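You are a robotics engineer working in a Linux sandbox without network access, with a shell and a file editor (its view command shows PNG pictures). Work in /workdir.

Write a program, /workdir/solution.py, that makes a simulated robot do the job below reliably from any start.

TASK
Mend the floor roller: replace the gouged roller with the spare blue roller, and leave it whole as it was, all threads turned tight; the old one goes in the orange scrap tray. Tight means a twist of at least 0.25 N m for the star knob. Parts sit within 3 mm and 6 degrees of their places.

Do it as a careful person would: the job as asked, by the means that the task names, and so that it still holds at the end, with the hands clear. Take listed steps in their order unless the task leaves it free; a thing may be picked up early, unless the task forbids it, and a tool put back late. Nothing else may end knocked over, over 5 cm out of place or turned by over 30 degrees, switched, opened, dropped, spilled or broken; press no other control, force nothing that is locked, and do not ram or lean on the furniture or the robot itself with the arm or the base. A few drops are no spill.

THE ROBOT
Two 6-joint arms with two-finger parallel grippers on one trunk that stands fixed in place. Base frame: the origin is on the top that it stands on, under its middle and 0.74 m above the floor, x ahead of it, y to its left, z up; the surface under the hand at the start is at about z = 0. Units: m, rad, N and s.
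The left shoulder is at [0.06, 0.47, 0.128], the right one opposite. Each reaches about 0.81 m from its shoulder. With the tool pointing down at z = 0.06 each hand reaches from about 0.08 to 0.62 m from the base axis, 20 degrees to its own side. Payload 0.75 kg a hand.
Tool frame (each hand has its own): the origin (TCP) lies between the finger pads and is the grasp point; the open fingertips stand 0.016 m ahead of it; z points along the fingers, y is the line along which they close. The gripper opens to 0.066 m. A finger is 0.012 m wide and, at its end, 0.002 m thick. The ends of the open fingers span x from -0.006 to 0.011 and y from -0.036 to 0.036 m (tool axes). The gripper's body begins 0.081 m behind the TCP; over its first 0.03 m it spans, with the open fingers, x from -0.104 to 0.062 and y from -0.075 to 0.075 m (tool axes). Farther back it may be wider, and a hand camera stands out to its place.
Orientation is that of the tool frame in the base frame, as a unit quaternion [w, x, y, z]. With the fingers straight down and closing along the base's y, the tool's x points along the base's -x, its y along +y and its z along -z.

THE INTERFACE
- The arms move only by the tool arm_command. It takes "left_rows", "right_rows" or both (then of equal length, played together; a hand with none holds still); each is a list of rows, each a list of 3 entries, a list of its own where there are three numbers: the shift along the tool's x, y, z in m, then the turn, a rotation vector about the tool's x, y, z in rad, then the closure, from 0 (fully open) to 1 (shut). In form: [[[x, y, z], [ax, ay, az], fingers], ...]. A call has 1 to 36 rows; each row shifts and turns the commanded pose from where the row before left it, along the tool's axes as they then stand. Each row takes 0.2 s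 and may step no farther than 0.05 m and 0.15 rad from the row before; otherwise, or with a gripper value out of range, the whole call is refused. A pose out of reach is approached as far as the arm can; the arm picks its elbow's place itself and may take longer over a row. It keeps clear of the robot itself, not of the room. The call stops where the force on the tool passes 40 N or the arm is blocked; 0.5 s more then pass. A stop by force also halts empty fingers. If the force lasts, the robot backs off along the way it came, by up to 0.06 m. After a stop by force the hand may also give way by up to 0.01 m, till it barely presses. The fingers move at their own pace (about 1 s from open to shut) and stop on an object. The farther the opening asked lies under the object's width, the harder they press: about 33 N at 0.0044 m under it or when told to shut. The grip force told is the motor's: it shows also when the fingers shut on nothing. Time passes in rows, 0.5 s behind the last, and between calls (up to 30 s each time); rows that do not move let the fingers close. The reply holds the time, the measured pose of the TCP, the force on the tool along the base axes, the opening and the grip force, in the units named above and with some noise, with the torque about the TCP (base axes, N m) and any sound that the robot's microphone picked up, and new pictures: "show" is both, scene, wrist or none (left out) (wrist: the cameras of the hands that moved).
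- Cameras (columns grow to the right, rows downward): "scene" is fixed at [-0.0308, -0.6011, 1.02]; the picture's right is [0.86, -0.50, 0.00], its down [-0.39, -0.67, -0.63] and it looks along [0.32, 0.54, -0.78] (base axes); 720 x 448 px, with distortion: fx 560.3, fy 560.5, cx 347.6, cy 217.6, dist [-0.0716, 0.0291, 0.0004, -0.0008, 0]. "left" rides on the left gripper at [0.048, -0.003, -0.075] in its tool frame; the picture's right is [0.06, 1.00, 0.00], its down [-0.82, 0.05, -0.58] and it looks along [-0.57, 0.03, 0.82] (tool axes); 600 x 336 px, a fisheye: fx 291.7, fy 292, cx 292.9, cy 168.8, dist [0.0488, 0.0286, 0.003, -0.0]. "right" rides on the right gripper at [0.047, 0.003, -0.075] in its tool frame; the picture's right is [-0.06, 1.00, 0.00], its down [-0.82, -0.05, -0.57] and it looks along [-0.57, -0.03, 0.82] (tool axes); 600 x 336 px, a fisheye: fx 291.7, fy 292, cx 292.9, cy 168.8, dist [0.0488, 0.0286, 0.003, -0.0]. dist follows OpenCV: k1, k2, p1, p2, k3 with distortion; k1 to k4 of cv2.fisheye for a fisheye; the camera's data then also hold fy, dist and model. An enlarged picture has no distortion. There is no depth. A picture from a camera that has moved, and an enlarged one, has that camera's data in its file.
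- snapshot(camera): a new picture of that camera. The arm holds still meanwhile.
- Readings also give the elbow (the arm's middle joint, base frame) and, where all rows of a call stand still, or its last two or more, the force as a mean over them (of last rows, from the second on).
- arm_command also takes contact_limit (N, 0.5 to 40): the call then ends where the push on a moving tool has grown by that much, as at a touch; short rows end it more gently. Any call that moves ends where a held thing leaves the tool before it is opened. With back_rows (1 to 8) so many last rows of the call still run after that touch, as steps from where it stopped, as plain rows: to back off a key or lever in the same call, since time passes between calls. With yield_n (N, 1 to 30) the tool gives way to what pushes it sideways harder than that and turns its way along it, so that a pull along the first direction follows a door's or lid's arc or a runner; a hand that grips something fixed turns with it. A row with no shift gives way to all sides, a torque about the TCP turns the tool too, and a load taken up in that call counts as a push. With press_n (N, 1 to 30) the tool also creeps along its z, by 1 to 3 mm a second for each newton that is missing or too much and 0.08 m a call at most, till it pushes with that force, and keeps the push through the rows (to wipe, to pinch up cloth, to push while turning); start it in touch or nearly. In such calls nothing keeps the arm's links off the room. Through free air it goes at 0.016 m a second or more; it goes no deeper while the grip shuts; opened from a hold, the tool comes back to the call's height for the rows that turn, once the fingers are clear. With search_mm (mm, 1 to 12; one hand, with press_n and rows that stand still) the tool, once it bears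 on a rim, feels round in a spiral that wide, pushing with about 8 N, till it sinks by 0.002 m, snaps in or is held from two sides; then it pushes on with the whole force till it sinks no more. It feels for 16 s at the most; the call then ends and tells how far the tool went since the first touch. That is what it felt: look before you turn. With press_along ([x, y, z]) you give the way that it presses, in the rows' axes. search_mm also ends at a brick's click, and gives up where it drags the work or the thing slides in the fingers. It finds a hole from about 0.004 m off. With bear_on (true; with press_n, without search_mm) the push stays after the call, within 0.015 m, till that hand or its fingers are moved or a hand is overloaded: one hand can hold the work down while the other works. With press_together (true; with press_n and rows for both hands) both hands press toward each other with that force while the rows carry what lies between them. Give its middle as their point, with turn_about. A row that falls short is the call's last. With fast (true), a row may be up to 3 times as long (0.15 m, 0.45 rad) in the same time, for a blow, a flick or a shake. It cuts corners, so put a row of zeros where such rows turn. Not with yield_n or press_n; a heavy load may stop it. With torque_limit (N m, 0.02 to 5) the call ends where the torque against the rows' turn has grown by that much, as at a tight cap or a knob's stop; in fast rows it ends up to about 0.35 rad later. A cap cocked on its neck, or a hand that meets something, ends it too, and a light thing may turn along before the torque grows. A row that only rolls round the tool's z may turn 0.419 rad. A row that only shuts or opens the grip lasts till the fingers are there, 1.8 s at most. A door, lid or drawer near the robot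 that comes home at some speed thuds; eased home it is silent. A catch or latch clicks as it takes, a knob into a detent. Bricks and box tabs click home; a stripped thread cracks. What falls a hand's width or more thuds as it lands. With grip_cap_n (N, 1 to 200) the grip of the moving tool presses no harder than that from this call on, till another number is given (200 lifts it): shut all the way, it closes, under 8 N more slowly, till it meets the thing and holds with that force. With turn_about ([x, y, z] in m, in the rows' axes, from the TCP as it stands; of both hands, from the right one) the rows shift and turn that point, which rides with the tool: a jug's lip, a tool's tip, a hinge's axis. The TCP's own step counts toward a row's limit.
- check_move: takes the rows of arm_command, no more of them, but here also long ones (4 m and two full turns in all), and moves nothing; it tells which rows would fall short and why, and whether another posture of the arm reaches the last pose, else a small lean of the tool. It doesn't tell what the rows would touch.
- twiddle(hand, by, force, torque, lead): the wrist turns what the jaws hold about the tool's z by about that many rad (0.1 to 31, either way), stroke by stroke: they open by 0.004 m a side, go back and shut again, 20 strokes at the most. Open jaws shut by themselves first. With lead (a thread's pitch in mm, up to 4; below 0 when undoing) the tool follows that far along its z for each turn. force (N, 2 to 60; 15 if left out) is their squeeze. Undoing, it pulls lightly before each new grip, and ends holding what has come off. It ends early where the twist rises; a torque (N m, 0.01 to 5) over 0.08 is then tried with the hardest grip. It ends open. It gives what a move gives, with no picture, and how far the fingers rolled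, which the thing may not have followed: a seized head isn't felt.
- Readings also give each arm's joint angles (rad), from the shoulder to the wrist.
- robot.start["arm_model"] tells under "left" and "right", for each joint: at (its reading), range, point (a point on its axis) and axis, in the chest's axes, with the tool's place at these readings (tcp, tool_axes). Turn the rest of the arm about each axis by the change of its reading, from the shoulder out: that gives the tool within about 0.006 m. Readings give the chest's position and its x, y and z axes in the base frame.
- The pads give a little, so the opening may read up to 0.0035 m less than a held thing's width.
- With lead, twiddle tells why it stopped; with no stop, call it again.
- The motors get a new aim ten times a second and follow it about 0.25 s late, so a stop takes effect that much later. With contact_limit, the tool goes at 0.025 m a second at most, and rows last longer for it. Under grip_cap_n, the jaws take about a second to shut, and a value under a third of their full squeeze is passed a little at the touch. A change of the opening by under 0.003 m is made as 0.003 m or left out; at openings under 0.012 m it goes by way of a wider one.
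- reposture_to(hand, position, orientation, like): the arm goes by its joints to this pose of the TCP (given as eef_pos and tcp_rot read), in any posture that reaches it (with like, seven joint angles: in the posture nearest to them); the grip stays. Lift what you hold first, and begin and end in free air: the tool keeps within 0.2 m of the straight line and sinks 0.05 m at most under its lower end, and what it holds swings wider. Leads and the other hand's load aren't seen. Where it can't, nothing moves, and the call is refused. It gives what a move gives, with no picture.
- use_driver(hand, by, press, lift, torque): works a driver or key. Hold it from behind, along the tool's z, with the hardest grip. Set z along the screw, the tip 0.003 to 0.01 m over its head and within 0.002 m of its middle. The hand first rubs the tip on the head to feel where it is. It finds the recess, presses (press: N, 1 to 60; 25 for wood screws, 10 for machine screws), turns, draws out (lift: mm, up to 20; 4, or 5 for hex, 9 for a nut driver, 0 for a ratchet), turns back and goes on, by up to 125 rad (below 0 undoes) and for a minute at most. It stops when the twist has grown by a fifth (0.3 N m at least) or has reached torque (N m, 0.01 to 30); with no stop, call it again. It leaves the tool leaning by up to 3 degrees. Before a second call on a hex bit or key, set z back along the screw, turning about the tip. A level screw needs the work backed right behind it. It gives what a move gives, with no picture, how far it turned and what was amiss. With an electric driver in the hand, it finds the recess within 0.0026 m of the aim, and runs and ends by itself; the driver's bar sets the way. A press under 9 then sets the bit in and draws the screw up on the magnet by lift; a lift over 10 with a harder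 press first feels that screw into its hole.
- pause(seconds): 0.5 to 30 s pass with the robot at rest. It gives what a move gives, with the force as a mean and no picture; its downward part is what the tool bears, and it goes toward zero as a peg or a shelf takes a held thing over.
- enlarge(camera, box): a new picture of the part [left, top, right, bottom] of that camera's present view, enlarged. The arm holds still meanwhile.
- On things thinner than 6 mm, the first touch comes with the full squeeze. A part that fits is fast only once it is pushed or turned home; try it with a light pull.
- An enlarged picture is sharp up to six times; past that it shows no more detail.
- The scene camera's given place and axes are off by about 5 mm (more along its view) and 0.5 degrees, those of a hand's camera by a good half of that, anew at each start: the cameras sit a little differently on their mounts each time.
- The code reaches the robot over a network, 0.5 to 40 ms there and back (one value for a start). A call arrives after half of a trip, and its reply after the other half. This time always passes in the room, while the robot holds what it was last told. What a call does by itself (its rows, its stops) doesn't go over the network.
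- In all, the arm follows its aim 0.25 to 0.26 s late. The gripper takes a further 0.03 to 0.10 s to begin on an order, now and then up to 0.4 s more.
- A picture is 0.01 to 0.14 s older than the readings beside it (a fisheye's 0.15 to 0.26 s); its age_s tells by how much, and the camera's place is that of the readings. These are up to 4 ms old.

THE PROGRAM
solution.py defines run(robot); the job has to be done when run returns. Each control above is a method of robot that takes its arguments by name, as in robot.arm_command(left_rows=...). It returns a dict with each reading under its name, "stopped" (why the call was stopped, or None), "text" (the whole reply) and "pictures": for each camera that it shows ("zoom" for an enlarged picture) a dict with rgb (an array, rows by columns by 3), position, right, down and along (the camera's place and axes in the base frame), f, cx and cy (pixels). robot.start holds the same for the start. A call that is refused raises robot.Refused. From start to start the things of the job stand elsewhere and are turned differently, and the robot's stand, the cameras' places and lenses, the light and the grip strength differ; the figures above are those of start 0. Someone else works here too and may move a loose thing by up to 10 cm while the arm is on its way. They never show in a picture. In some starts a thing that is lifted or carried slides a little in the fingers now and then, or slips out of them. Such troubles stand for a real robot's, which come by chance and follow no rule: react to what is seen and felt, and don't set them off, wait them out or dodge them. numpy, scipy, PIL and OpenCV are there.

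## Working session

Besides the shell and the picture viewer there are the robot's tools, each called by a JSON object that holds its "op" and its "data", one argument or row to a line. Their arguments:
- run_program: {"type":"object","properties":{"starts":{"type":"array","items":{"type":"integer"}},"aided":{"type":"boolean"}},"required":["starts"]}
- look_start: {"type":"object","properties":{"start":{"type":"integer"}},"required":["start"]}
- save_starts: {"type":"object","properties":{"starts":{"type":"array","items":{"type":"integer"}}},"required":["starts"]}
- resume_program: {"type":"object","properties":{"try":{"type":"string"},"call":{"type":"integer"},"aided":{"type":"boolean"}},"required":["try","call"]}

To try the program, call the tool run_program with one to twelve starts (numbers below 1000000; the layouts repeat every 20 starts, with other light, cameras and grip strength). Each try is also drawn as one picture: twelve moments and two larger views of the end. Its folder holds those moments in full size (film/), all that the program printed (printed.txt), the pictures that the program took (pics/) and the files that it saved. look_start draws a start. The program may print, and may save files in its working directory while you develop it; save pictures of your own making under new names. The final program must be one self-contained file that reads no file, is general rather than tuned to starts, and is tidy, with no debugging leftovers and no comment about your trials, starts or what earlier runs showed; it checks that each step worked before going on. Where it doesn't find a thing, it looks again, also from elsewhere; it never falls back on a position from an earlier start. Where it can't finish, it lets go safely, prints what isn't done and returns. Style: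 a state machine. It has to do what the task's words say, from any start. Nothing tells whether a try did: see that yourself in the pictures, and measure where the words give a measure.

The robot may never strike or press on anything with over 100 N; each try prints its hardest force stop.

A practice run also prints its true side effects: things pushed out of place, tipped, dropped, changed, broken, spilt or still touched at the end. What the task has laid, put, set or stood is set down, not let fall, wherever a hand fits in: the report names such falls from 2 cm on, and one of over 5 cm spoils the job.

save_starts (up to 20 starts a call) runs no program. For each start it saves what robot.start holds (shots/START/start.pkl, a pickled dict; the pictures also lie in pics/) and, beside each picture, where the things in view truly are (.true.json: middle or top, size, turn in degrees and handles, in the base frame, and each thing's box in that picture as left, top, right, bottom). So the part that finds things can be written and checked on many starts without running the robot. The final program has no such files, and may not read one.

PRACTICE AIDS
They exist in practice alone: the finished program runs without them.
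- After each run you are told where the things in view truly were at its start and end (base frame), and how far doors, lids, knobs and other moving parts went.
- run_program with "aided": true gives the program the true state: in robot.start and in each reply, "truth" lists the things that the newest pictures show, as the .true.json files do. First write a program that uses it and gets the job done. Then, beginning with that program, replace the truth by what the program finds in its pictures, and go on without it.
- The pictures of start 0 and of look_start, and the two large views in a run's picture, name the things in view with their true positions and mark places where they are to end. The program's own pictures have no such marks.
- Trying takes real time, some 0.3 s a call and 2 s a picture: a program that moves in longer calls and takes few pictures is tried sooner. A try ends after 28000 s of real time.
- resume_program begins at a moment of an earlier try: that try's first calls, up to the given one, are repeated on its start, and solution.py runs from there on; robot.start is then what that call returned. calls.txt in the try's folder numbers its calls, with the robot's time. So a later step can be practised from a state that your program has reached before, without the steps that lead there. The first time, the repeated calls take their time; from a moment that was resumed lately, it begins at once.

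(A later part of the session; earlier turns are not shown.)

```bash
cd /workdir; python3 -c "
import json,pickle
for s in range(20):
    T={}
    for c in ('scene','left','right'):
        d=json.load(open(f'shots/{s}/pics/000_{c}.true.json'))
        for t in d['things']: T[t['name']]=t
    st=pickle.load(open(f'shots/{s}/start.pkl','rb'))
    g=lambda n:(T[n]['centre'],T[n]['yaw']) if n in T else None
    print(s,'goug',g('gouged roller'),'spare',g('spare blue roller'),'tray',g('orange scrap tray'),'leaf',g('roller leaflet'), 'bar',g('side plate bar'))
    print('     ',st['left_eef_pos'],st['right_eef_pos'],st['pictures']['scene']['position'],st['chest position'],sorted(set(T)-{'gouged roller','spare blue roller','orange scrap tray','roller leaflet','side plate bar','blue roller','nylon spacer','star knob','scrap'}))
"
python3 -c "
import cv2,numpy as np
ims=[cv2.imread(f'/workdir/shots/{s}/pics/000_scene.png') for s in range(20)]
for k in range(4):
    sub=ims[k*6:k*6+6]
    while len(sub)<6: sub.append(np.zeros_like(ims[0]))
    cv2.imwrite(f'/workdir/pics/m{k}.png',np.vstack([np.hstack(sub[i*2:i*2+2]) for i in range(3)]))
"
```

```text
0 goug ([0.3, 0.05, 0.115], -90.0) spare ([0.198, -0.027, 0.029], 62.0) tray ([0.331, -0.153, 0.015], 88.0) leaf ([0.502, 0.407, 0.133], -74.0) bar ([0.321, 0.05, 0.215], -90.0)
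      [0.3006, 0.47, 0.3251] [0.3005, -0.4702, 0.3251] [-0.0308 -0.6011  1.02  ] [0.0, -0.0001, 0.1281] []
1 goug ([0.25, 0.1, 0.115], -90.0) spare ([0.285, -0.016, 0.029], -58.0) tray ([0.241, -0.163, 0.015], -126.0) leaf ([0.482, 0.433, 0.133], -90.0) bar ([0.271, 0.1, 0.215], -90.0)
      [0.2826, 0.2137, 0.3726] [0.3008, -0.4692, 0.3249] [-0.4287 -0.7753  0.4441] [0.0001, -0.0001, 0.1281] ['hand roller frame']
2 goug ([0.3, 0.1, 0.115], -90.0) spare ([0.346, -0.012, 0.029], 83.0) tray None leaf None bar ([0.321, 0.1, 0.215], -90.0)
      [0.2524, 0.141, 0.3723] [0.3008, -0.4694, 0.3249] [-0.0446 -0.6864  0.9368] [-0.0001, -0.0, 0.1278] ['hand roller frame']
3 goug ([0.2, 0.0, 0.115], -90.0) spare ([0.194, -0.098, 0.029], -94.0) tray ([0.3, -0.27, 0.015], -90.0) leaf ([0.421, 0.312, 0.133], -108.0) bar ([0.221, 0.0, 0.215], -90.0)
      [0.3005, 0.4694, 0.3248] [0.2502, -0.1447, 0.3725] [-0.9071 -0.6655  0.4844] [-0.0002, -0.0, 0.1281] ['hand roller frame']
4 goug ([0.3, 0.0, 0.115], -90.0) spare ([0.199, -0.067, 0.029], -21.0) tray ([0.253, -0.28, 0.015], 46.0) leaf ([0.528, 0.359, 0.133], -106.0) bar ([0.321, 0.0, 0.215], -90.0)
      [0.3006, 0.47, 0.3251] [0.2799, -0.2162, 0.3725] [-0.5055 -0.33    0.8381] [-0.0, 0.0001, 0.128] ['hand roller frame']
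5 goug ([0.3, 0.05, 0.115], -90.0) spare ([0.114, -0.067, 0.029], -178.0) tray ([0.4, -0.22, 0.015], -90.0) leaf ([0.569, 0.4, 0.133], -78.0) bar ([0.321, 0.05, 0.215], -90.0)
      [0.3004, 0.4697, 0.3246] [0.3006, -0.4694, 0.3252] [-0.2808  0.6998  0.9124] [0.0001, 0.0001, 0.128] []
6 goug ([0.25, 0.05, 0.115], -90.0) spare ([0.185, -0.089, 0.029], -45.0) tray ([0.35, -0.22, 0.015], -90.0) leaf ([0.462, 0.381, 0.133], -95.0) bar ([0.271, 0.05, 0.215], -90.0)
      [0.3006, 0.4696, 0.325] [0.2517, -0.1419, 0.3724] [-0.2753  0.7371  0.891 ] [0.0, -0.0002, 0.1279] ['hand roller frame']
7 goug ([0.3, 0.05, 0.115], -90.0) spare ([0.298, -0.054, 0.029], -157.0) tray ([0.4, -0.22, 0.015], -90.0) leaf ([0.56, 0.38, 0.133], -85.0) bar ([0.321, 0.05, 0.215], -90.0)
      [0.3004, 0.4703, 0.325] [0.3007, -0.4696, 0.3248] [-0.2353 -1.2229  0.5316] [-0.0001, -0.0, 0.1278] []
8 goug ([0.15, 0.0, 0.115], -90.0) spare ([0.14, -0.09, 0.029], -157.0) tray ([0.25, -0.27, 0.015], -90.0) leaf ([0.454, 0.277, 0.133], -82.0) bar ([0.171, 0.0, 0.215], -90.0)
      [0.3006, 0.4698, 0.325] [0.2829, -0.2124, 0.3728] [-0.3364  0.9634  1.0823] [0.0001, 0.0001, 0.1281] ['hand roller frame']
9 goug ([0.25, 0.1, 0.115], -90.0) spare ([0.175, -0.038, 0.029], -107.0) tray ([0.35, -0.17, 0.015], -90.0) leaf None bar ([0.271, 0.1, 0.215], -90.0)
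      [0.2538, 0.139, 0.3715] [0.3005, -0.4698, 0.3252] [-0.5526 -0.6995  0.4267] [0.0001, 0.0, 0.1281] ['hand roller frame']
10 goug ([0.2, 0.1, 0.115], -90.0) spare ([0.205, -0.027, 0.029], -39.0) tray ([0.3, -0.17, 0.015], -90.0) leaf ([0.384, 0.392, 0.133], -107.0) bar ([0.221, 0.1, 0.215], -90.0)
      [0.2826, 0.2134, 0.3728] [0.3009, -0.4697, 0.3251] [-1.0504 -0.5696  0.5436] [-0.0, 0.0001, 0.1281] ['hand roller frame']
11 goug ([0.25, 0.0, 0.115], -90.0) spare ([0.329, 0.091, 0.029], 100.0) tray ([0.318, -0.135, 0.015], -89.0) leaf ([0.448, 0.366, 0.133], -72.0) bar ([0.271, 0.0, 0.215], -90.0)
      [0.301, 0.4694, 0.3246] [0.3073, -0.1751, 0.3716] [-0.073  -0.0896  1.0927] [-0.0001, -0.0001, 0.1279] ['hand roller frame']
12 goug ([0.25, 0.1, 0.115], -90.0) spare ([0.129, -0.132, 0.029], -153.0) tray ([0.323, -0.071, 0.015], 81.0) leaf None bar ([0.271, 0.1, 0.215], -90.0)
      [0.2482, 0.1489, 0.3723] [0.3007, -0.4705, 0.3251] [-0.8231 -0.3965  0.414 ] [-0.0001, 0.0002, 0.128] ['hand roller frame']
13 goug ([0.25, 0.05, 0.115], -90.0) spare ([0.277, -0.048, 0.029], -110.0) tray ([0.294, -0.187, 0.015], -1.0) leaf ([0.478, 0.388, 0.133], -82.0) bar ([0.271, 0.05, 0.215], -90.0)
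      [0.3006, 0.47, 0.3246] [0.3003, -0.47, 0.3253] [-0.4141  0.8011  0.4529] [0.0, -0.0001, 0.1281] []
14 goug ([0.25, 0.1, 0.115], -90.0) spare ([0.132, -0.152, 0.029], -120.0) tray ([0.35, -0.17, 0.015], -90.0) leaf ([0.475, 0.401, 0.133], -81.0) bar ([0.271, 0.1, 0.215], -90.0)
      [0.2505, 0.1445, 0.3728] [0.3005, -0.47, 0.3251] [-0.3353 -0.6204  0.8986] [0.0003, -0.0, 0.1278] ['hand roller frame']
15 goug ([0.3, 0.05, 0.115], -90.0) spare ([0.336, 0.148, 0.029], -44.0) tray ([0.217, -0.165, 0.015], 165.0) leaf None bar ([0.321, 0.05, 0.215], -90.0)
      [0.2529, 0.1411, 0.3725] [0.3005, -0.4701, 0.3251] [-0.721  -0.9436  0.6033] [0.0, 0.0, 0.1279] ['hand roller frame']
16 goug ([0.25, 0.1, 0.115], -90.0) spare ([0.31, -0.02, 0.029], -154.0) tray ([0.35, -0.17, 0.015], -90.0) leaf ([0.439, 0.42, 0.133], -98.0) bar ([0.271, 0.1, 0.215], -90.0)
      [0.2917, 0.2008, 0.3724] [0.3003, -0.4702, 0.325] [-0.4463 -0.4335  0.9003] [0.0, -0.0, 0.1279] ['hand roller frame']
17 goug ([0.25, 0.1, 0.115], -90.0) spare ([0.17, -0.171, 0.029], 118.0) tray ([0.297, -0.09, 0.015], 81.0) leaf None bar ([0.271, 0.1, 0.215], -90.0)
      [0.2536, 0.1393, 0.3721] [0.3007, -0.47, 0.325] [-0.4973  0.5119  0.8899] [-0.0002, -0.0, 0.128] ['hand roller frame']
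18 goug ([0.15, 0.0, 0.115], -90.0) spare ([0.144, -0.123, 0.029], -161.0) tray ([0.25, -0.27, 0.015], -90.0) leaf ([0.385, 0.361, 0.133], -73.0) bar ([0.171, 0.0, 0.215], -90.0)
      [0.3008, 0.4697, 0.3248] [0.2762, -0.2213, 0.373] [-0.7332  0.7657  0.977 ] [0.0, 0.0001, 0.128] ['hand roller frame']
19 goug ([0.25, 0.1, 0.115], -90.0) spare ([0.291, -0.032, 0.029], 175.0) tray ([0.35, -0.17, 0.015], -90.0) leaf ([0.487, 0.385, 0.133], -99.0) bar ([0.271, 0.1, 0.215], -90.0)
      [0.2478, 0.1494, 0.3727] [0.3008, -0.4699, 0.3248] [-0.744  -1.1788  1.1566] [0.0, -0.0001, 0.128] ['hand roller frame']
```

View /workdir/pics/m0.png

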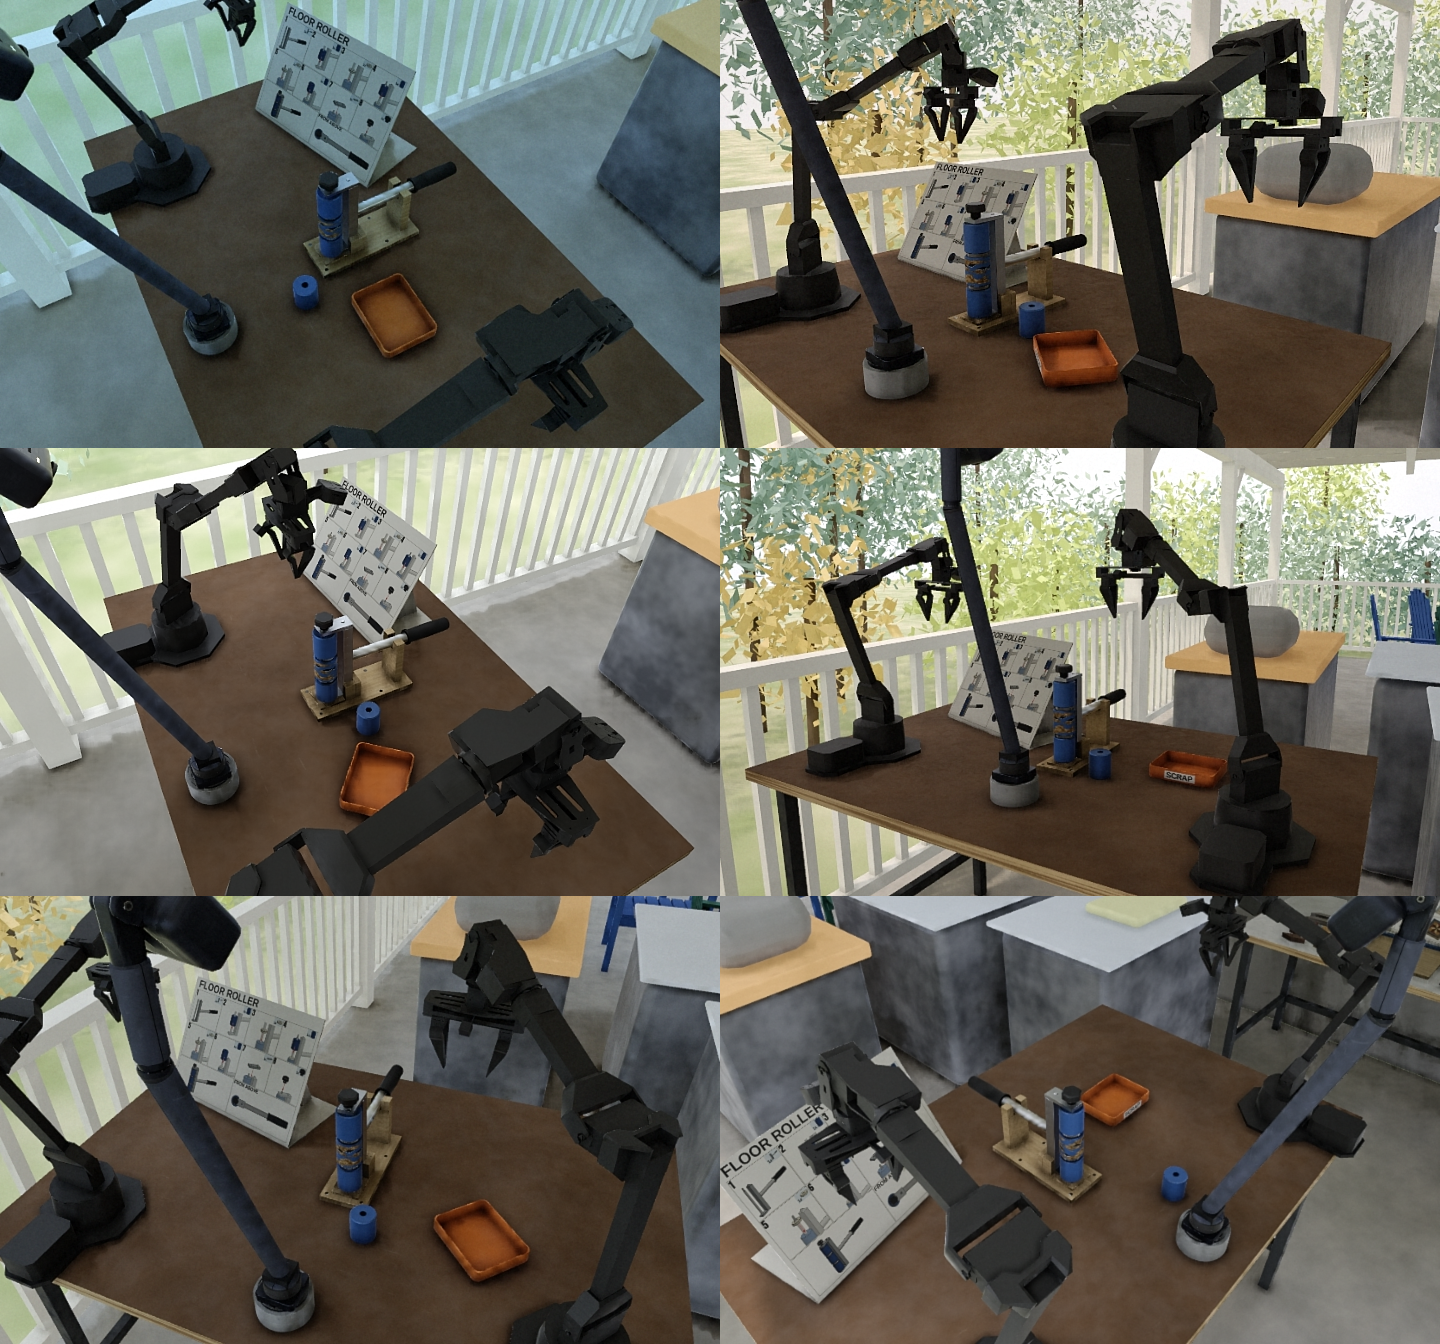

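View /workdir/pics/m1.png

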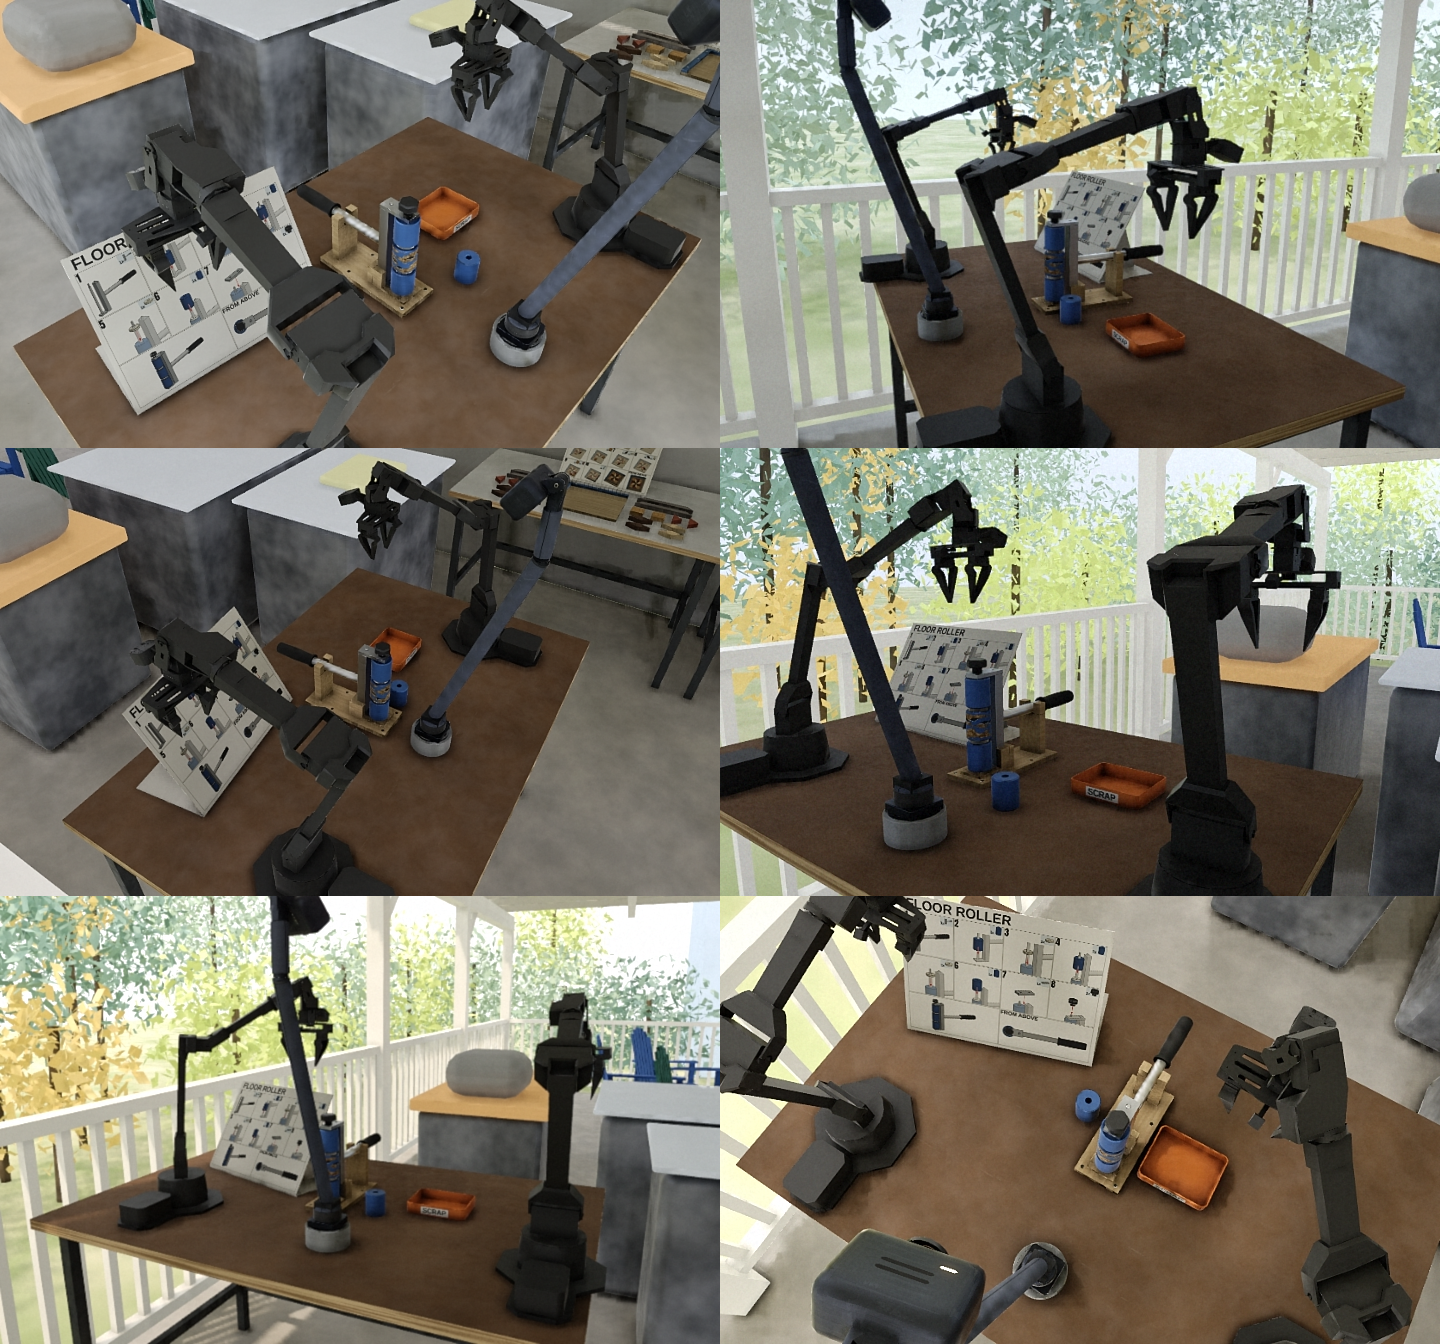

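View /workdir/pics/m2.png

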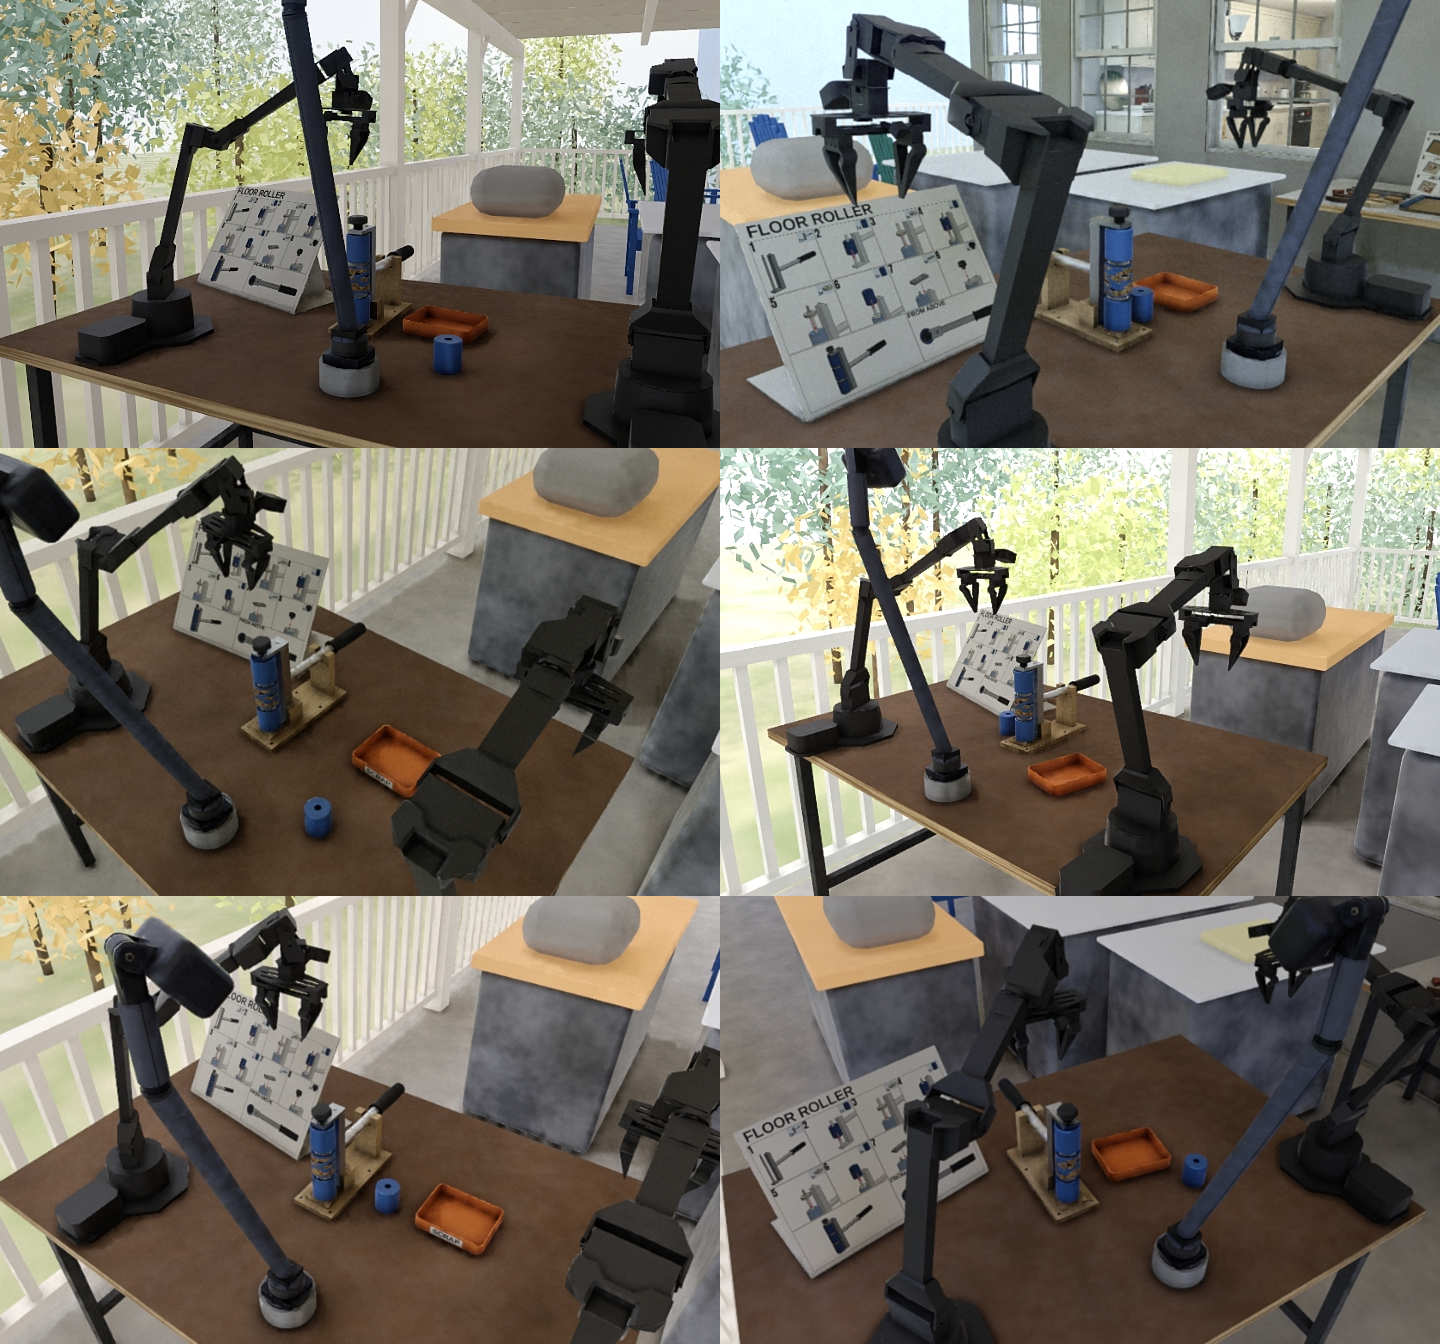

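```bash
cd /workdir; cat > solution.py <<'E'
import numpy as np, cv2, json
def proj(p,P):
    R=np.array([p['right'],p['down'],p['along']]);c=R@(np.array(P)-p['position'])
    return p['cx']+p['f']*c[0]/c[2],p['cy']+p['f']*c[1]/c[2]
def run(robot):
    T={t['name']:t for t in robot.start['truth']} if isinstance(robot.start['truth'],list) else robot.start['truth']
    print(robot.start['truth'])
    p=robot.start['pictures']['scene']
    c=np.array(T['gouged roller']['centre'])
    for z,h in ((0.21,35),(0.12,80),(0.04,35)):
        u,v=proj(p,[c[0]+0.02,c[1],z])
        r=robot.enlarge(camera='scene',box=[int(u-h*1.6),int(v-h),int(u+h*1.6),int(v+h)])
        print(r['text'], {k:(v if k!='rgb' else v.shape) for k,v in r['pictures']['zoom'].items()})
    b=T['roller leaflet'].get('box')
    if b:
        b=[max(0,b[0]),max(0,b[1]),b[2],b[3]]
        robot.enlarge(camera='scene',box=b)
        mx=(b[0]+b[2])//2;my=(b[1]+b[3])//2
        for bb in ([b[0],b[1],mx+10,my+10],[mx-10,b[1],b[2],my+10],[b[0],my-30,mx+10,b[3]],[mx-10,my-30,b[2],b[3]]):
            robot.enlarge(camera='scene',box=bb)
E
```

```text
(no output)
```

{"op": "run_program", "data": {
  "starts": [11,13],
  "aided": true
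}}

```text
start 11: the program ran to its end; ended at 0 s after 3 calls; force stops 0; side effects: none; picture: runs/002_start11/film.png
truly, at the start (base frame, m): blue roller middle [0.25, 0.0, 0.049], turned -90.0 degrees; nylon spacer middle [0.25, 0.0, 0.082], turned -90.0 degrees; spare blue roller middle [0.329, 0.091, 0.029], turned 100.0 degrees; blue roller middle [0.25, 0.0, 0.181], turned -90.0 degrees; side plate bar middle [0.271, 0.0, 0.215], turned -90.0 degrees; star knob middle [0.25, 0.0, 0.233], turned -90.0 degrees; gouged roller middle [0.25, 0.0, 0.115], turned -90.0 degrees; scrap top [0.318, -0.135, 0.004], turned -89.0 degrees; roller leaflet middle [0.448, 0.366, 0.133], turned -72.0 degrees; hand roller frame middle [0.4, 0.0, 0.121], turned -90.0 degrees; orange scrap tray middle [0.318, -0.135, 0.015], turned -89.0 degrees
truly, at the end (base frame, m): blue roller middle [0.25, 0.0, 0.049], turned -90.0 degrees; nylon spacer middle [0.25, 0.0, 0.082], turned -90.0 degrees; spare blue roller middle [0.329, 0.091, 0.029], turned 100.0 degrees; blue roller middle [0.25, 0.0, 0.181], turned -90.0 degrees; side plate bar middle [0.271, 0.0, 0.215], turned -90.0 degrees; star knob middle [0.25, 0.0, 0.233], turned -90.0 degrees; gouged roller middle [0.25, 0.0, 0.115], turned -90.0 degrees; scrap top [0.318, -0.135, 0.004], turned -89.0 degrees; roller leaflet middle [0.448, 0.366, 0.133], turned -72.0 degrees; hand roller frame middle [0.4, 0.0, 0.121], turned -90.0 degrees; orange scrap tray middle [0.318, -0.135, 0.015], turned -89.0 degrees
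[{'name': 'blue roller', 'centre': [0.25, 0.0, 0.049], 'size': [0.05, 0.048, 0.058], 'yaw': -90.0, 'tilt': 0, 'foot_top_z': [0.02, 0.078]}, {'name': 'nylon spacer', 'centre': [0.25, 0.0, 0.082], 'size': [0.038, 0.036, 0.008], 'yaw': -90.0, 'tilt': 0, 'foot_top_z': [0.078, 0.086]}, {'name': 'spare blue roller', 'centre': [0.329, 0.091, 0.029], 'size': [0.05, 0.048, 0.058], 'yaw': 100.0, 'tilt': 0, 'foot_top_z': [0.0, 0.058]}, {'name': 'blue roller', 'centre': [0.25, 0.0, 0.181], 'size': [0.05, 0.048, 0.058], 'yaw': -90.0, 'tilt': 0, 'foot_top_z': [0.152, 0.21]}, {'name': 'side plate bar', 'centre': [0.271, 0.0, 0.215], 'size': [0.032, 0.074, 0.008], 'yaw': -90.0, 'tilt': 0, 'foot_top_z': [0.211, 0.219]}, {'name': 'star knob', 'centre': [0.25, 0.0, 0.233], 'size': [0.04, 0.04, 0.028], 'yaw': -90.0, 'tilt': 0, 'foot_top_z': [0.219, 0.247]}, {'name': 'gouged roller', 'centre': [0.25, 0.0, 0.115], 'size': [0.05, 0.048, 0.058], 'yaw': -90.0, 'tilt': 0, 'foot_top_z': [0.086, 0.144]}, {'name': 'scrap', 'top': [0.318, -0.135, 0.004], 'size': [0.144, 0.114], 'yaw': -89.0}, {'name': 'roller leaflet', 'centre': [0.448, 0.366, 0.133], 'size': [0.42, 0.193, 0.265], 'yaw': -72.0, 'tilt': 0, 'foot_top_z': [0.0, 0.265]}, {'name': 'hand roller frame', 'centre': [0.4, 0.0, 0.121], 'size': [0.036, 0.331, 0.218], 'yaw': -90.0, 'tilt': 0, 'foot_top_z': [0.012, 0.23]}, {'name': 'orange scrap tray', 'centre': [0.318, -0.135, 0.015], 'size': [0.15, 0.12, 0.03], 'yaw': -89.0, 'tilt': 0, 'foot_top_z': [0.0, 0.03]}]
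6.40 times; it has an f, cx and cy of its own {'position': array([-0.073 , -0.0896,  1.0927]), 'right': array([ 0.5202, -0.8541,  0.    ]), 'down': array([-0.794 , -0.4836, -0.3684]), 'along': array([ 0.3147,  0.1917, -0.9297]), 'f': 3583.3, 'cx': -21.9, 'cy': 190.3, 'age_s': 0.035, 'rgb': (450, 720, 3)}
2.79 times; it has an f, cx and cy of its own {'position': array([-0.073 , -0.0896,  1.0927]), 'right': array([ 0.5202, -0.8541,  0.    ]), 'down': array([-0.794 , -0.4836, -0.3684]), 'along': array([ 0.3147,  0.1917, -0.9297]), 'f': 1559.1, 'cx': 205.9, 'cy': 161.9, 'age_s': 0.022, 'rgb': (450, 720, 3)}
6.40 times; it has an f, cx and cy of its own {'position': array([-0.073 , -0.0896,  1.0927]), 'right': array([ 0.5202, -0.8541,  0.    ]), 'down': array([-0.794 , -0.4836, -0.3684]), 'along': array([ 0.3147,  0.1917, -0.9297]), 'f': 3580.5, 'cx': 29.5, 'cy': -8.8, 'age_s': 0.039, 'rgb': (450, 720, 3)}

start 13: the program ran to its end; ended at 0 s after 3 calls; force stops 0; side effects: none; picture: runs/002_start13/film.png
truly, at the start (base frame, m): blue roller middle [0.25, 0.05, 0.049], turned -90.0 degrees; nylon spacer middle [0.25, 0.05, 0.082], turned -90.0 degrees; spare blue roller middle [0.277, -0.048, 0.029], turned -110.0 degrees; nylon spacer middle [0.25, 0.05, 0.148], turned -90.0 degrees; blue roller middle [0.25, 0.05, 0.181], turned -90.0 degrees; side plate bar middle [0.271, 0.05, 0.215], turned -90.0 degrees; star knob middle [0.25, 0.05, 0.233], turned -90.0 degrees; gouged roller middle [0.25, 0.05, 0.115], turned -90.0 degrees; scrap top [0.294, -0.187, 0.004], turned -1.0 degrees; roller leaflet middle [0.478, 0.388, 0.133], turned -82.0 degrees; orange scrap tray middle [0.294, -0.187, 0.015], turned -1.0 degrees
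truly, at the end (base frame, m): blue roller middle [0.25, 0.05, 0.049], turned -90.0 degrees; nylon spacer middle [0.25, 0.05, 0.082], turned -90.0 degrees; spare blue roller middle [0.277, -0.048, 0.029], turned -110.0 degrees; nylon spacer middle [0.25, 0.05, 0.148], turned -90.0 degrees; blue roller middle [0.25, 0.05, 0.181], turned -90.0 degrees; side plate bar middle [0.271, 0.05, 0.215], turned -90.0 degrees; star knob middle [0.25, 0.05, 0.233], turned -90.0 degrees; gouged roller middle [0.25, 0.05, 0.115], turned -90.0 degrees; scrap top [0.294, -0.187, 0.004], turned -1.0 degrees; roller leaflet middle [0.478, 0.388, 0.133], turned -82.0 degrees; orange scrap tray middle [0.294, -0.187, 0.015], turned -1.0 degrees
[{'name': 'blue roller', 'centre': [0.25, 0.05, 0.049], 'size': [0.05, 0.048, 0.058], 'yaw': -90.0, 'tilt': 0, 'foot_top_z': [0.02, 0.078]}, {'name': 'nylon spacer', 'centre': [0.25, 0.05, 0.082], 'size': [0.038, 0.036, 0.008], 'yaw': -90.0, 'tilt': 0, 'foot_top_z': [0.078, 0.086]}, {'name': 'spare blue roller', 'centre': [0.277, -0.048, 0.029], 'size': [0.05, 0.048, 0.058], 'yaw': -110.0, 'tilt': 0, 'foot_top_z': [0.0, 0.058]}, {'name': 'nylon spacer', 'centre': [0.25, 0.05, 0.148], 'size': [0.038, 0.036, 0.008], 'yaw': -90.0, 'tilt': 0, 'foot_top_z': [0.144, 0.152]}, {'name': 'blue roller', 'centre': [0.25, 0.05, 0.181], 'size': [0.05, 0.048, 0.058], 'yaw': -90.0, 'tilt': 0, 'foot_top_z': [0.152, 0.21]}, {'name': 'side plate bar', 'centre': [0.271, 0.05, 0.215], 'size': [0.032, 0.074, 0.008], 'yaw': -90.0, 'tilt': 0, 'foot_top_z': [0.211, 0.219]}, {'name': 'star knob', 'centre': [0.25, 0.05, 0.233], 'size': [0.04, 0.04, 0.028], 'yaw': -90.0, 'tilt': 0, 'foot_top_z': [0.219, 0.247]}, {'name': 'gouged roller', 'centre': [0.25, 0.05, 0.115], 'size':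 [0.05, 0.048, 0.058], 'yaw': -90.0, 'tilt': 0, 'foot_top_z': [0.086, 0.144]}, {'name': 'scrap', 'top': [0.294, -0.187, 0.004], 'size': [0.144, 0.114], 'yaw': -1.0}, {'name': 'roller leaflet', 'centre': [0.478, 0.388, 0.133], 'size': [0.42, 0.193, 0.265], 'yaw': -82.0, 'tilt': 0, 'foot_top_z': [0.0, 0.265]}, {'name': 'orange scrap tray', 'centre': [0.294, -0.187, 0.015], 'size': [0.15, 0.12, 0.03], 'yaw': -1.0, 'tilt': 0, 'foot_top_z': [0.0, 0.03]}]
6.41 times; it has an f, cx and cy of its own {'position': array([-0.4141,  0.8011,  0.4529]), 'right': array([-0.6845, -0.729 ,  0.    ]), 'down': array([-0.1581,  0.1485, -0.9762]), 'along': array([ 0.7116, -0.6683, -0.2169]), 'f': 3702.1, 'cx': 80.7, 'cy': 164.3, 'age_s': 0.089, 'rgb': (450, 720, 3)}
2.79 times; it has an f, cx and cy of its own {'position': array([-0.4141,  0.8011,  0.4529]), 'right': array([-0.6845, -0.729 ,  0.    ]), 'down': array([-0.1581,  0.1485, -0.9762]), 'along': array([ 0.7116, -0.6683, -0.2169]), 'f': 1608.9, 'cx': 239.8, 'cy': 66.0, 'age_s': 0.072, 'rgb': (450, 720, 3)}
6.36 times; it has an f, cx and cy of its own {'position': array([-0.4141,  0.8011,  0.4529]), 'right': array([-0.6845, -0.729 ,  0.    ]), 'down': array([-0.1581,  0.1485, -0.9762]), 'along': array([ 0.7116, -0.6683, -0.2169]), 'f': 3671.0, 'cx': 88.5, 'cy': -396.9, 'age_s': 0.079, 'rgb': (450, 720, 3)}
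```

```bash
cd /workdir; ls -R runs | head -80; cat runs/002_start11/calls.txt; python3 -c "
import cv2,numpy as np,glob
a=[cv2.imread(f) for s in (11,13) for f in sorted(glob.glob(f'runs/002_start{s}/pics/*zoom*.png'))]
print(len(a))
cv2.imwrite('pics/z.png',np.hstack([np.vstack(a[:3]),np.vstack(a[3:6])]))
"
```

```text
runs:
002_start11
002_start13

runs/002_start11:
calls.txt
film
film.png
pics
printed.txt
solution.py

runs/002_start11/film:
00_0s.png
01_0s.png
02_0s.png
03_0s.png
04_0s.png
05_0s.png
06_0s.png
07_0s.png
08_0s.png
09_0s.png
10_0s.png
11_0s.png

runs/002_start11/pics:
000_left.json
000_left.png
000_right.json
000_right.png
000_scene.json
000_scene.png
001_zoom.json
001_zoom.png
002_zoom.json
002_zoom.png
003_zoom.json
003_zoom.png

runs/002_start13:
calls.txt
film
film.png
pics
printed.txt
solution.py

runs/002_start13/film:
00_0s.png
01_0s.png
02_0s.png
03_0s.png
04_0s.png
05_0s.png
06_0s.png
07_0s.png
08_0s.png
09_0s.png
10_0s.png
11_0s.png

runs/002_start13/pics:
000_left.json
000_left.png
000_right.json
000_right.png
000_scene.json
000_scene.png
001_zoom.json
001_zoom.png
002_zoom.json
002_zoom.png
003_zoom.json
003_zoom.png
1 0.0 s enlarge
2 0.1 s enlarge
3 0.1 s enlarge
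6
```

View /workdir/pics/z.png

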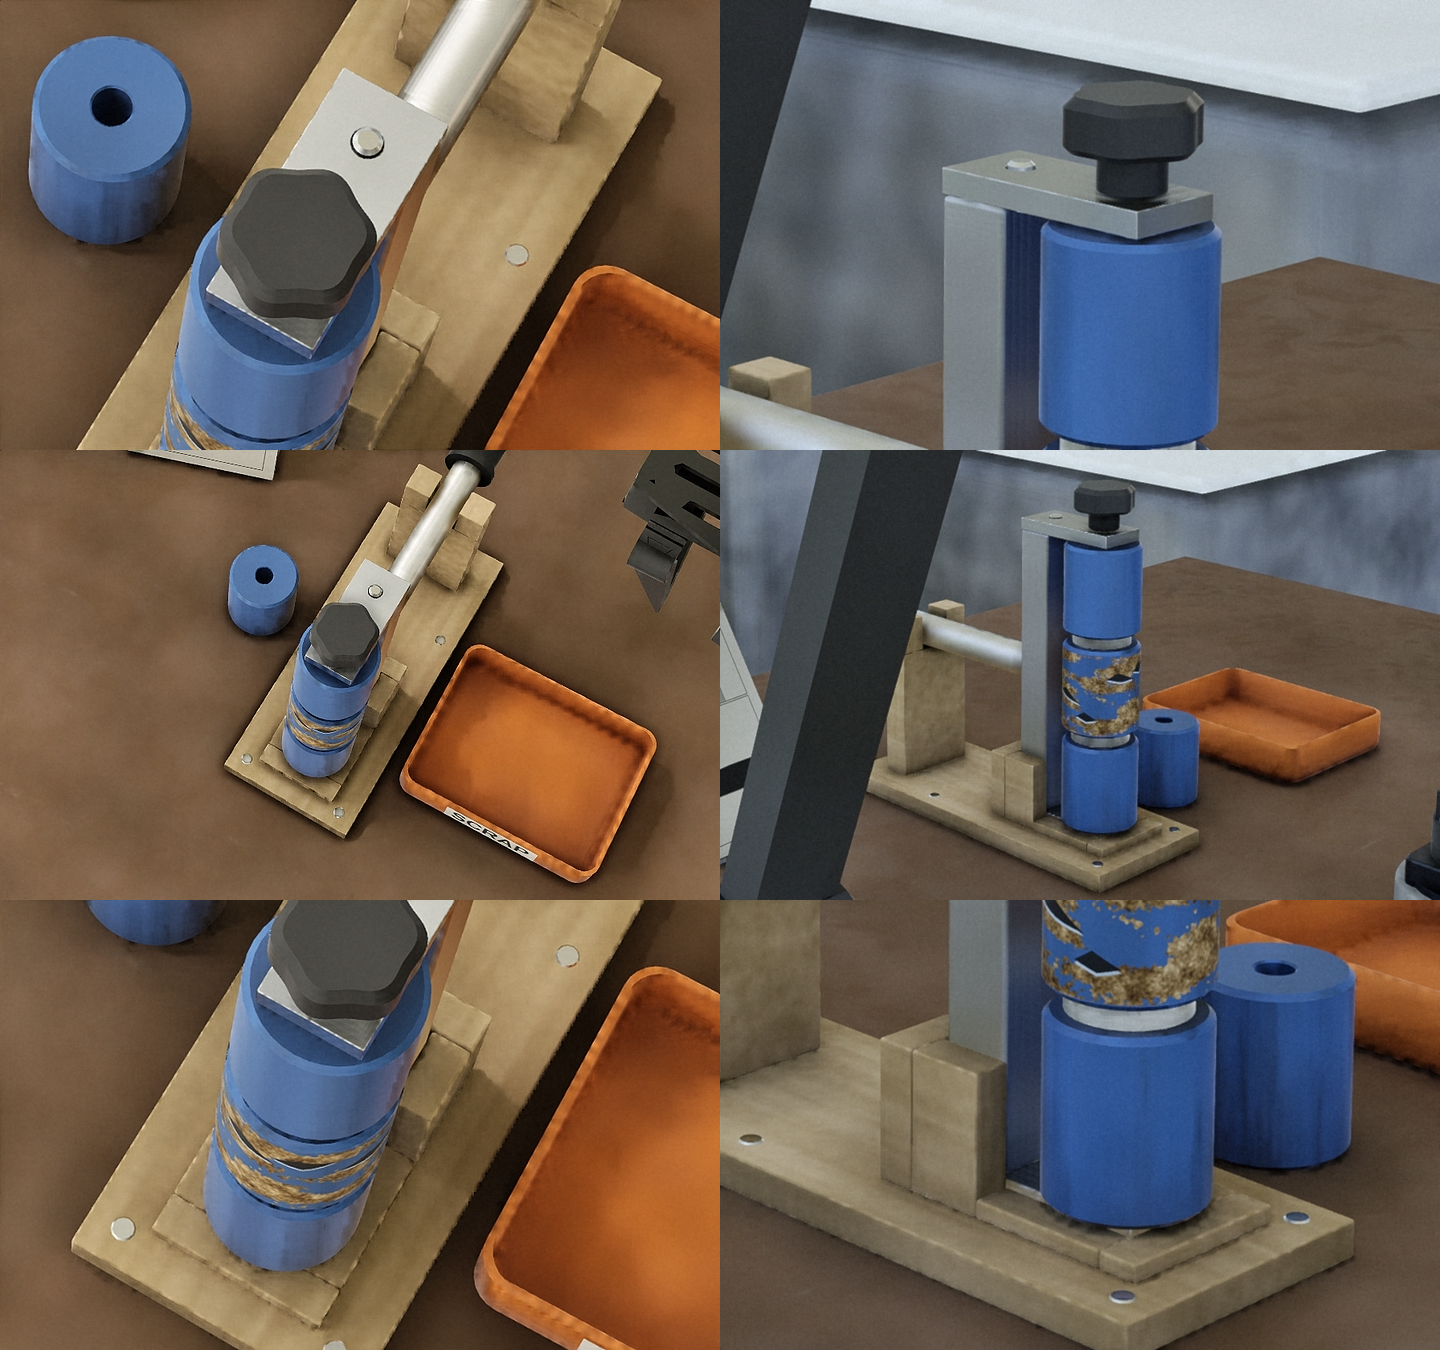

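```bash
cd /workdir; cat > solution.py <<'E'
def run(robot):
    b=[185,0,395,175]
    robot.enlarge(camera='scene',box=b)
    for bb in ([185,10,290,80],[280,20,390,90],[185,60,290,130],[280,70,390,140],[185,90,290,160],[270,105,380,175]):
        robot.enlarge(camera='scene',box=bb)
E
```

```text
(no output)
```

{"op": "run_program", "data": {
  "starts": [11]
}}

```text
start 11: the program ran to its end; ended at 0 s after 7 calls; force stops 0; side effects: none; picture: runs/003_start11/film.png
truly, at the start (base frame, m): blue roller middle [0.25, 0.0, 0.049], turned -90.0 degrees; nylon spacer middle [0.25, 0.0, 0.082], turned -90.0 degrees; spare blue roller middle [0.329, 0.091, 0.029], turned 100.0 degrees; blue roller middle [0.25, 0.0, 0.181], turned -90.0 degrees; side plate bar middle [0.271, 0.0, 0.215], turned -90.0 degrees; star knob middle [0.25, 0.0, 0.233], turned -90.0 degrees; gouged roller middle [0.25, 0.0, 0.115], turned -90.0 degrees; scrap top [0.318, -0.135, 0.004], turned -89.0 degrees; roller leaflet middle [0.448, 0.366, 0.133], turned -72.0 degrees; hand roller frame middle [0.4, 0.0, 0.121], turned -90.0 degrees; orange scrap tray middle [0.318, -0.135, 0.015], turned -89.0 degrees
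truly, at the end (base frame, m): blue roller middle [0.25, 0.0, 0.049], turned -90.0 degrees; nylon spacer middle [0.25, 0.0, 0.082], turned -90.0 degrees; spare blue roller middle [0.329, 0.091, 0.029], turned 100.0 degrees; blue roller middle [0.25, 0.0, 0.181], turned -90.0 degrees; side plate bar middle [0.271, 0.0, 0.215], turned -90.0 degrees; star knob middle [0.25, 0.0, 0.233], turned -90.0 degrees; gouged roller middle [0.25, 0.0, 0.115], turned -90.0 degrees; scrap top [0.318, -0.135, 0.004], turned -89.0 degrees; roller leaflet middle [0.448, 0.366, 0.133], turned -72.0 degrees; hand roller frame middle [0.4, 0.0, 0.121], turned -90.0 degrees; orange scrap tray middle [0.318, -0.135, 0.015], turned -89.0 degrees
```

```bash
cd /workdir; python3 -c "
import cv2,numpy as np,glob
a=[cv2.resize(cv2.imread(f),(720,470)) for f in sorted(glob.glob(f'runs/003_start11/pics/*zoom*.png'))][1:]
cv2.imwrite('pics/z.png',np.vstack([np.hstack(a[i*2:i*2+2]) for i in range(3)]))
"
```

```text
(no output)
```

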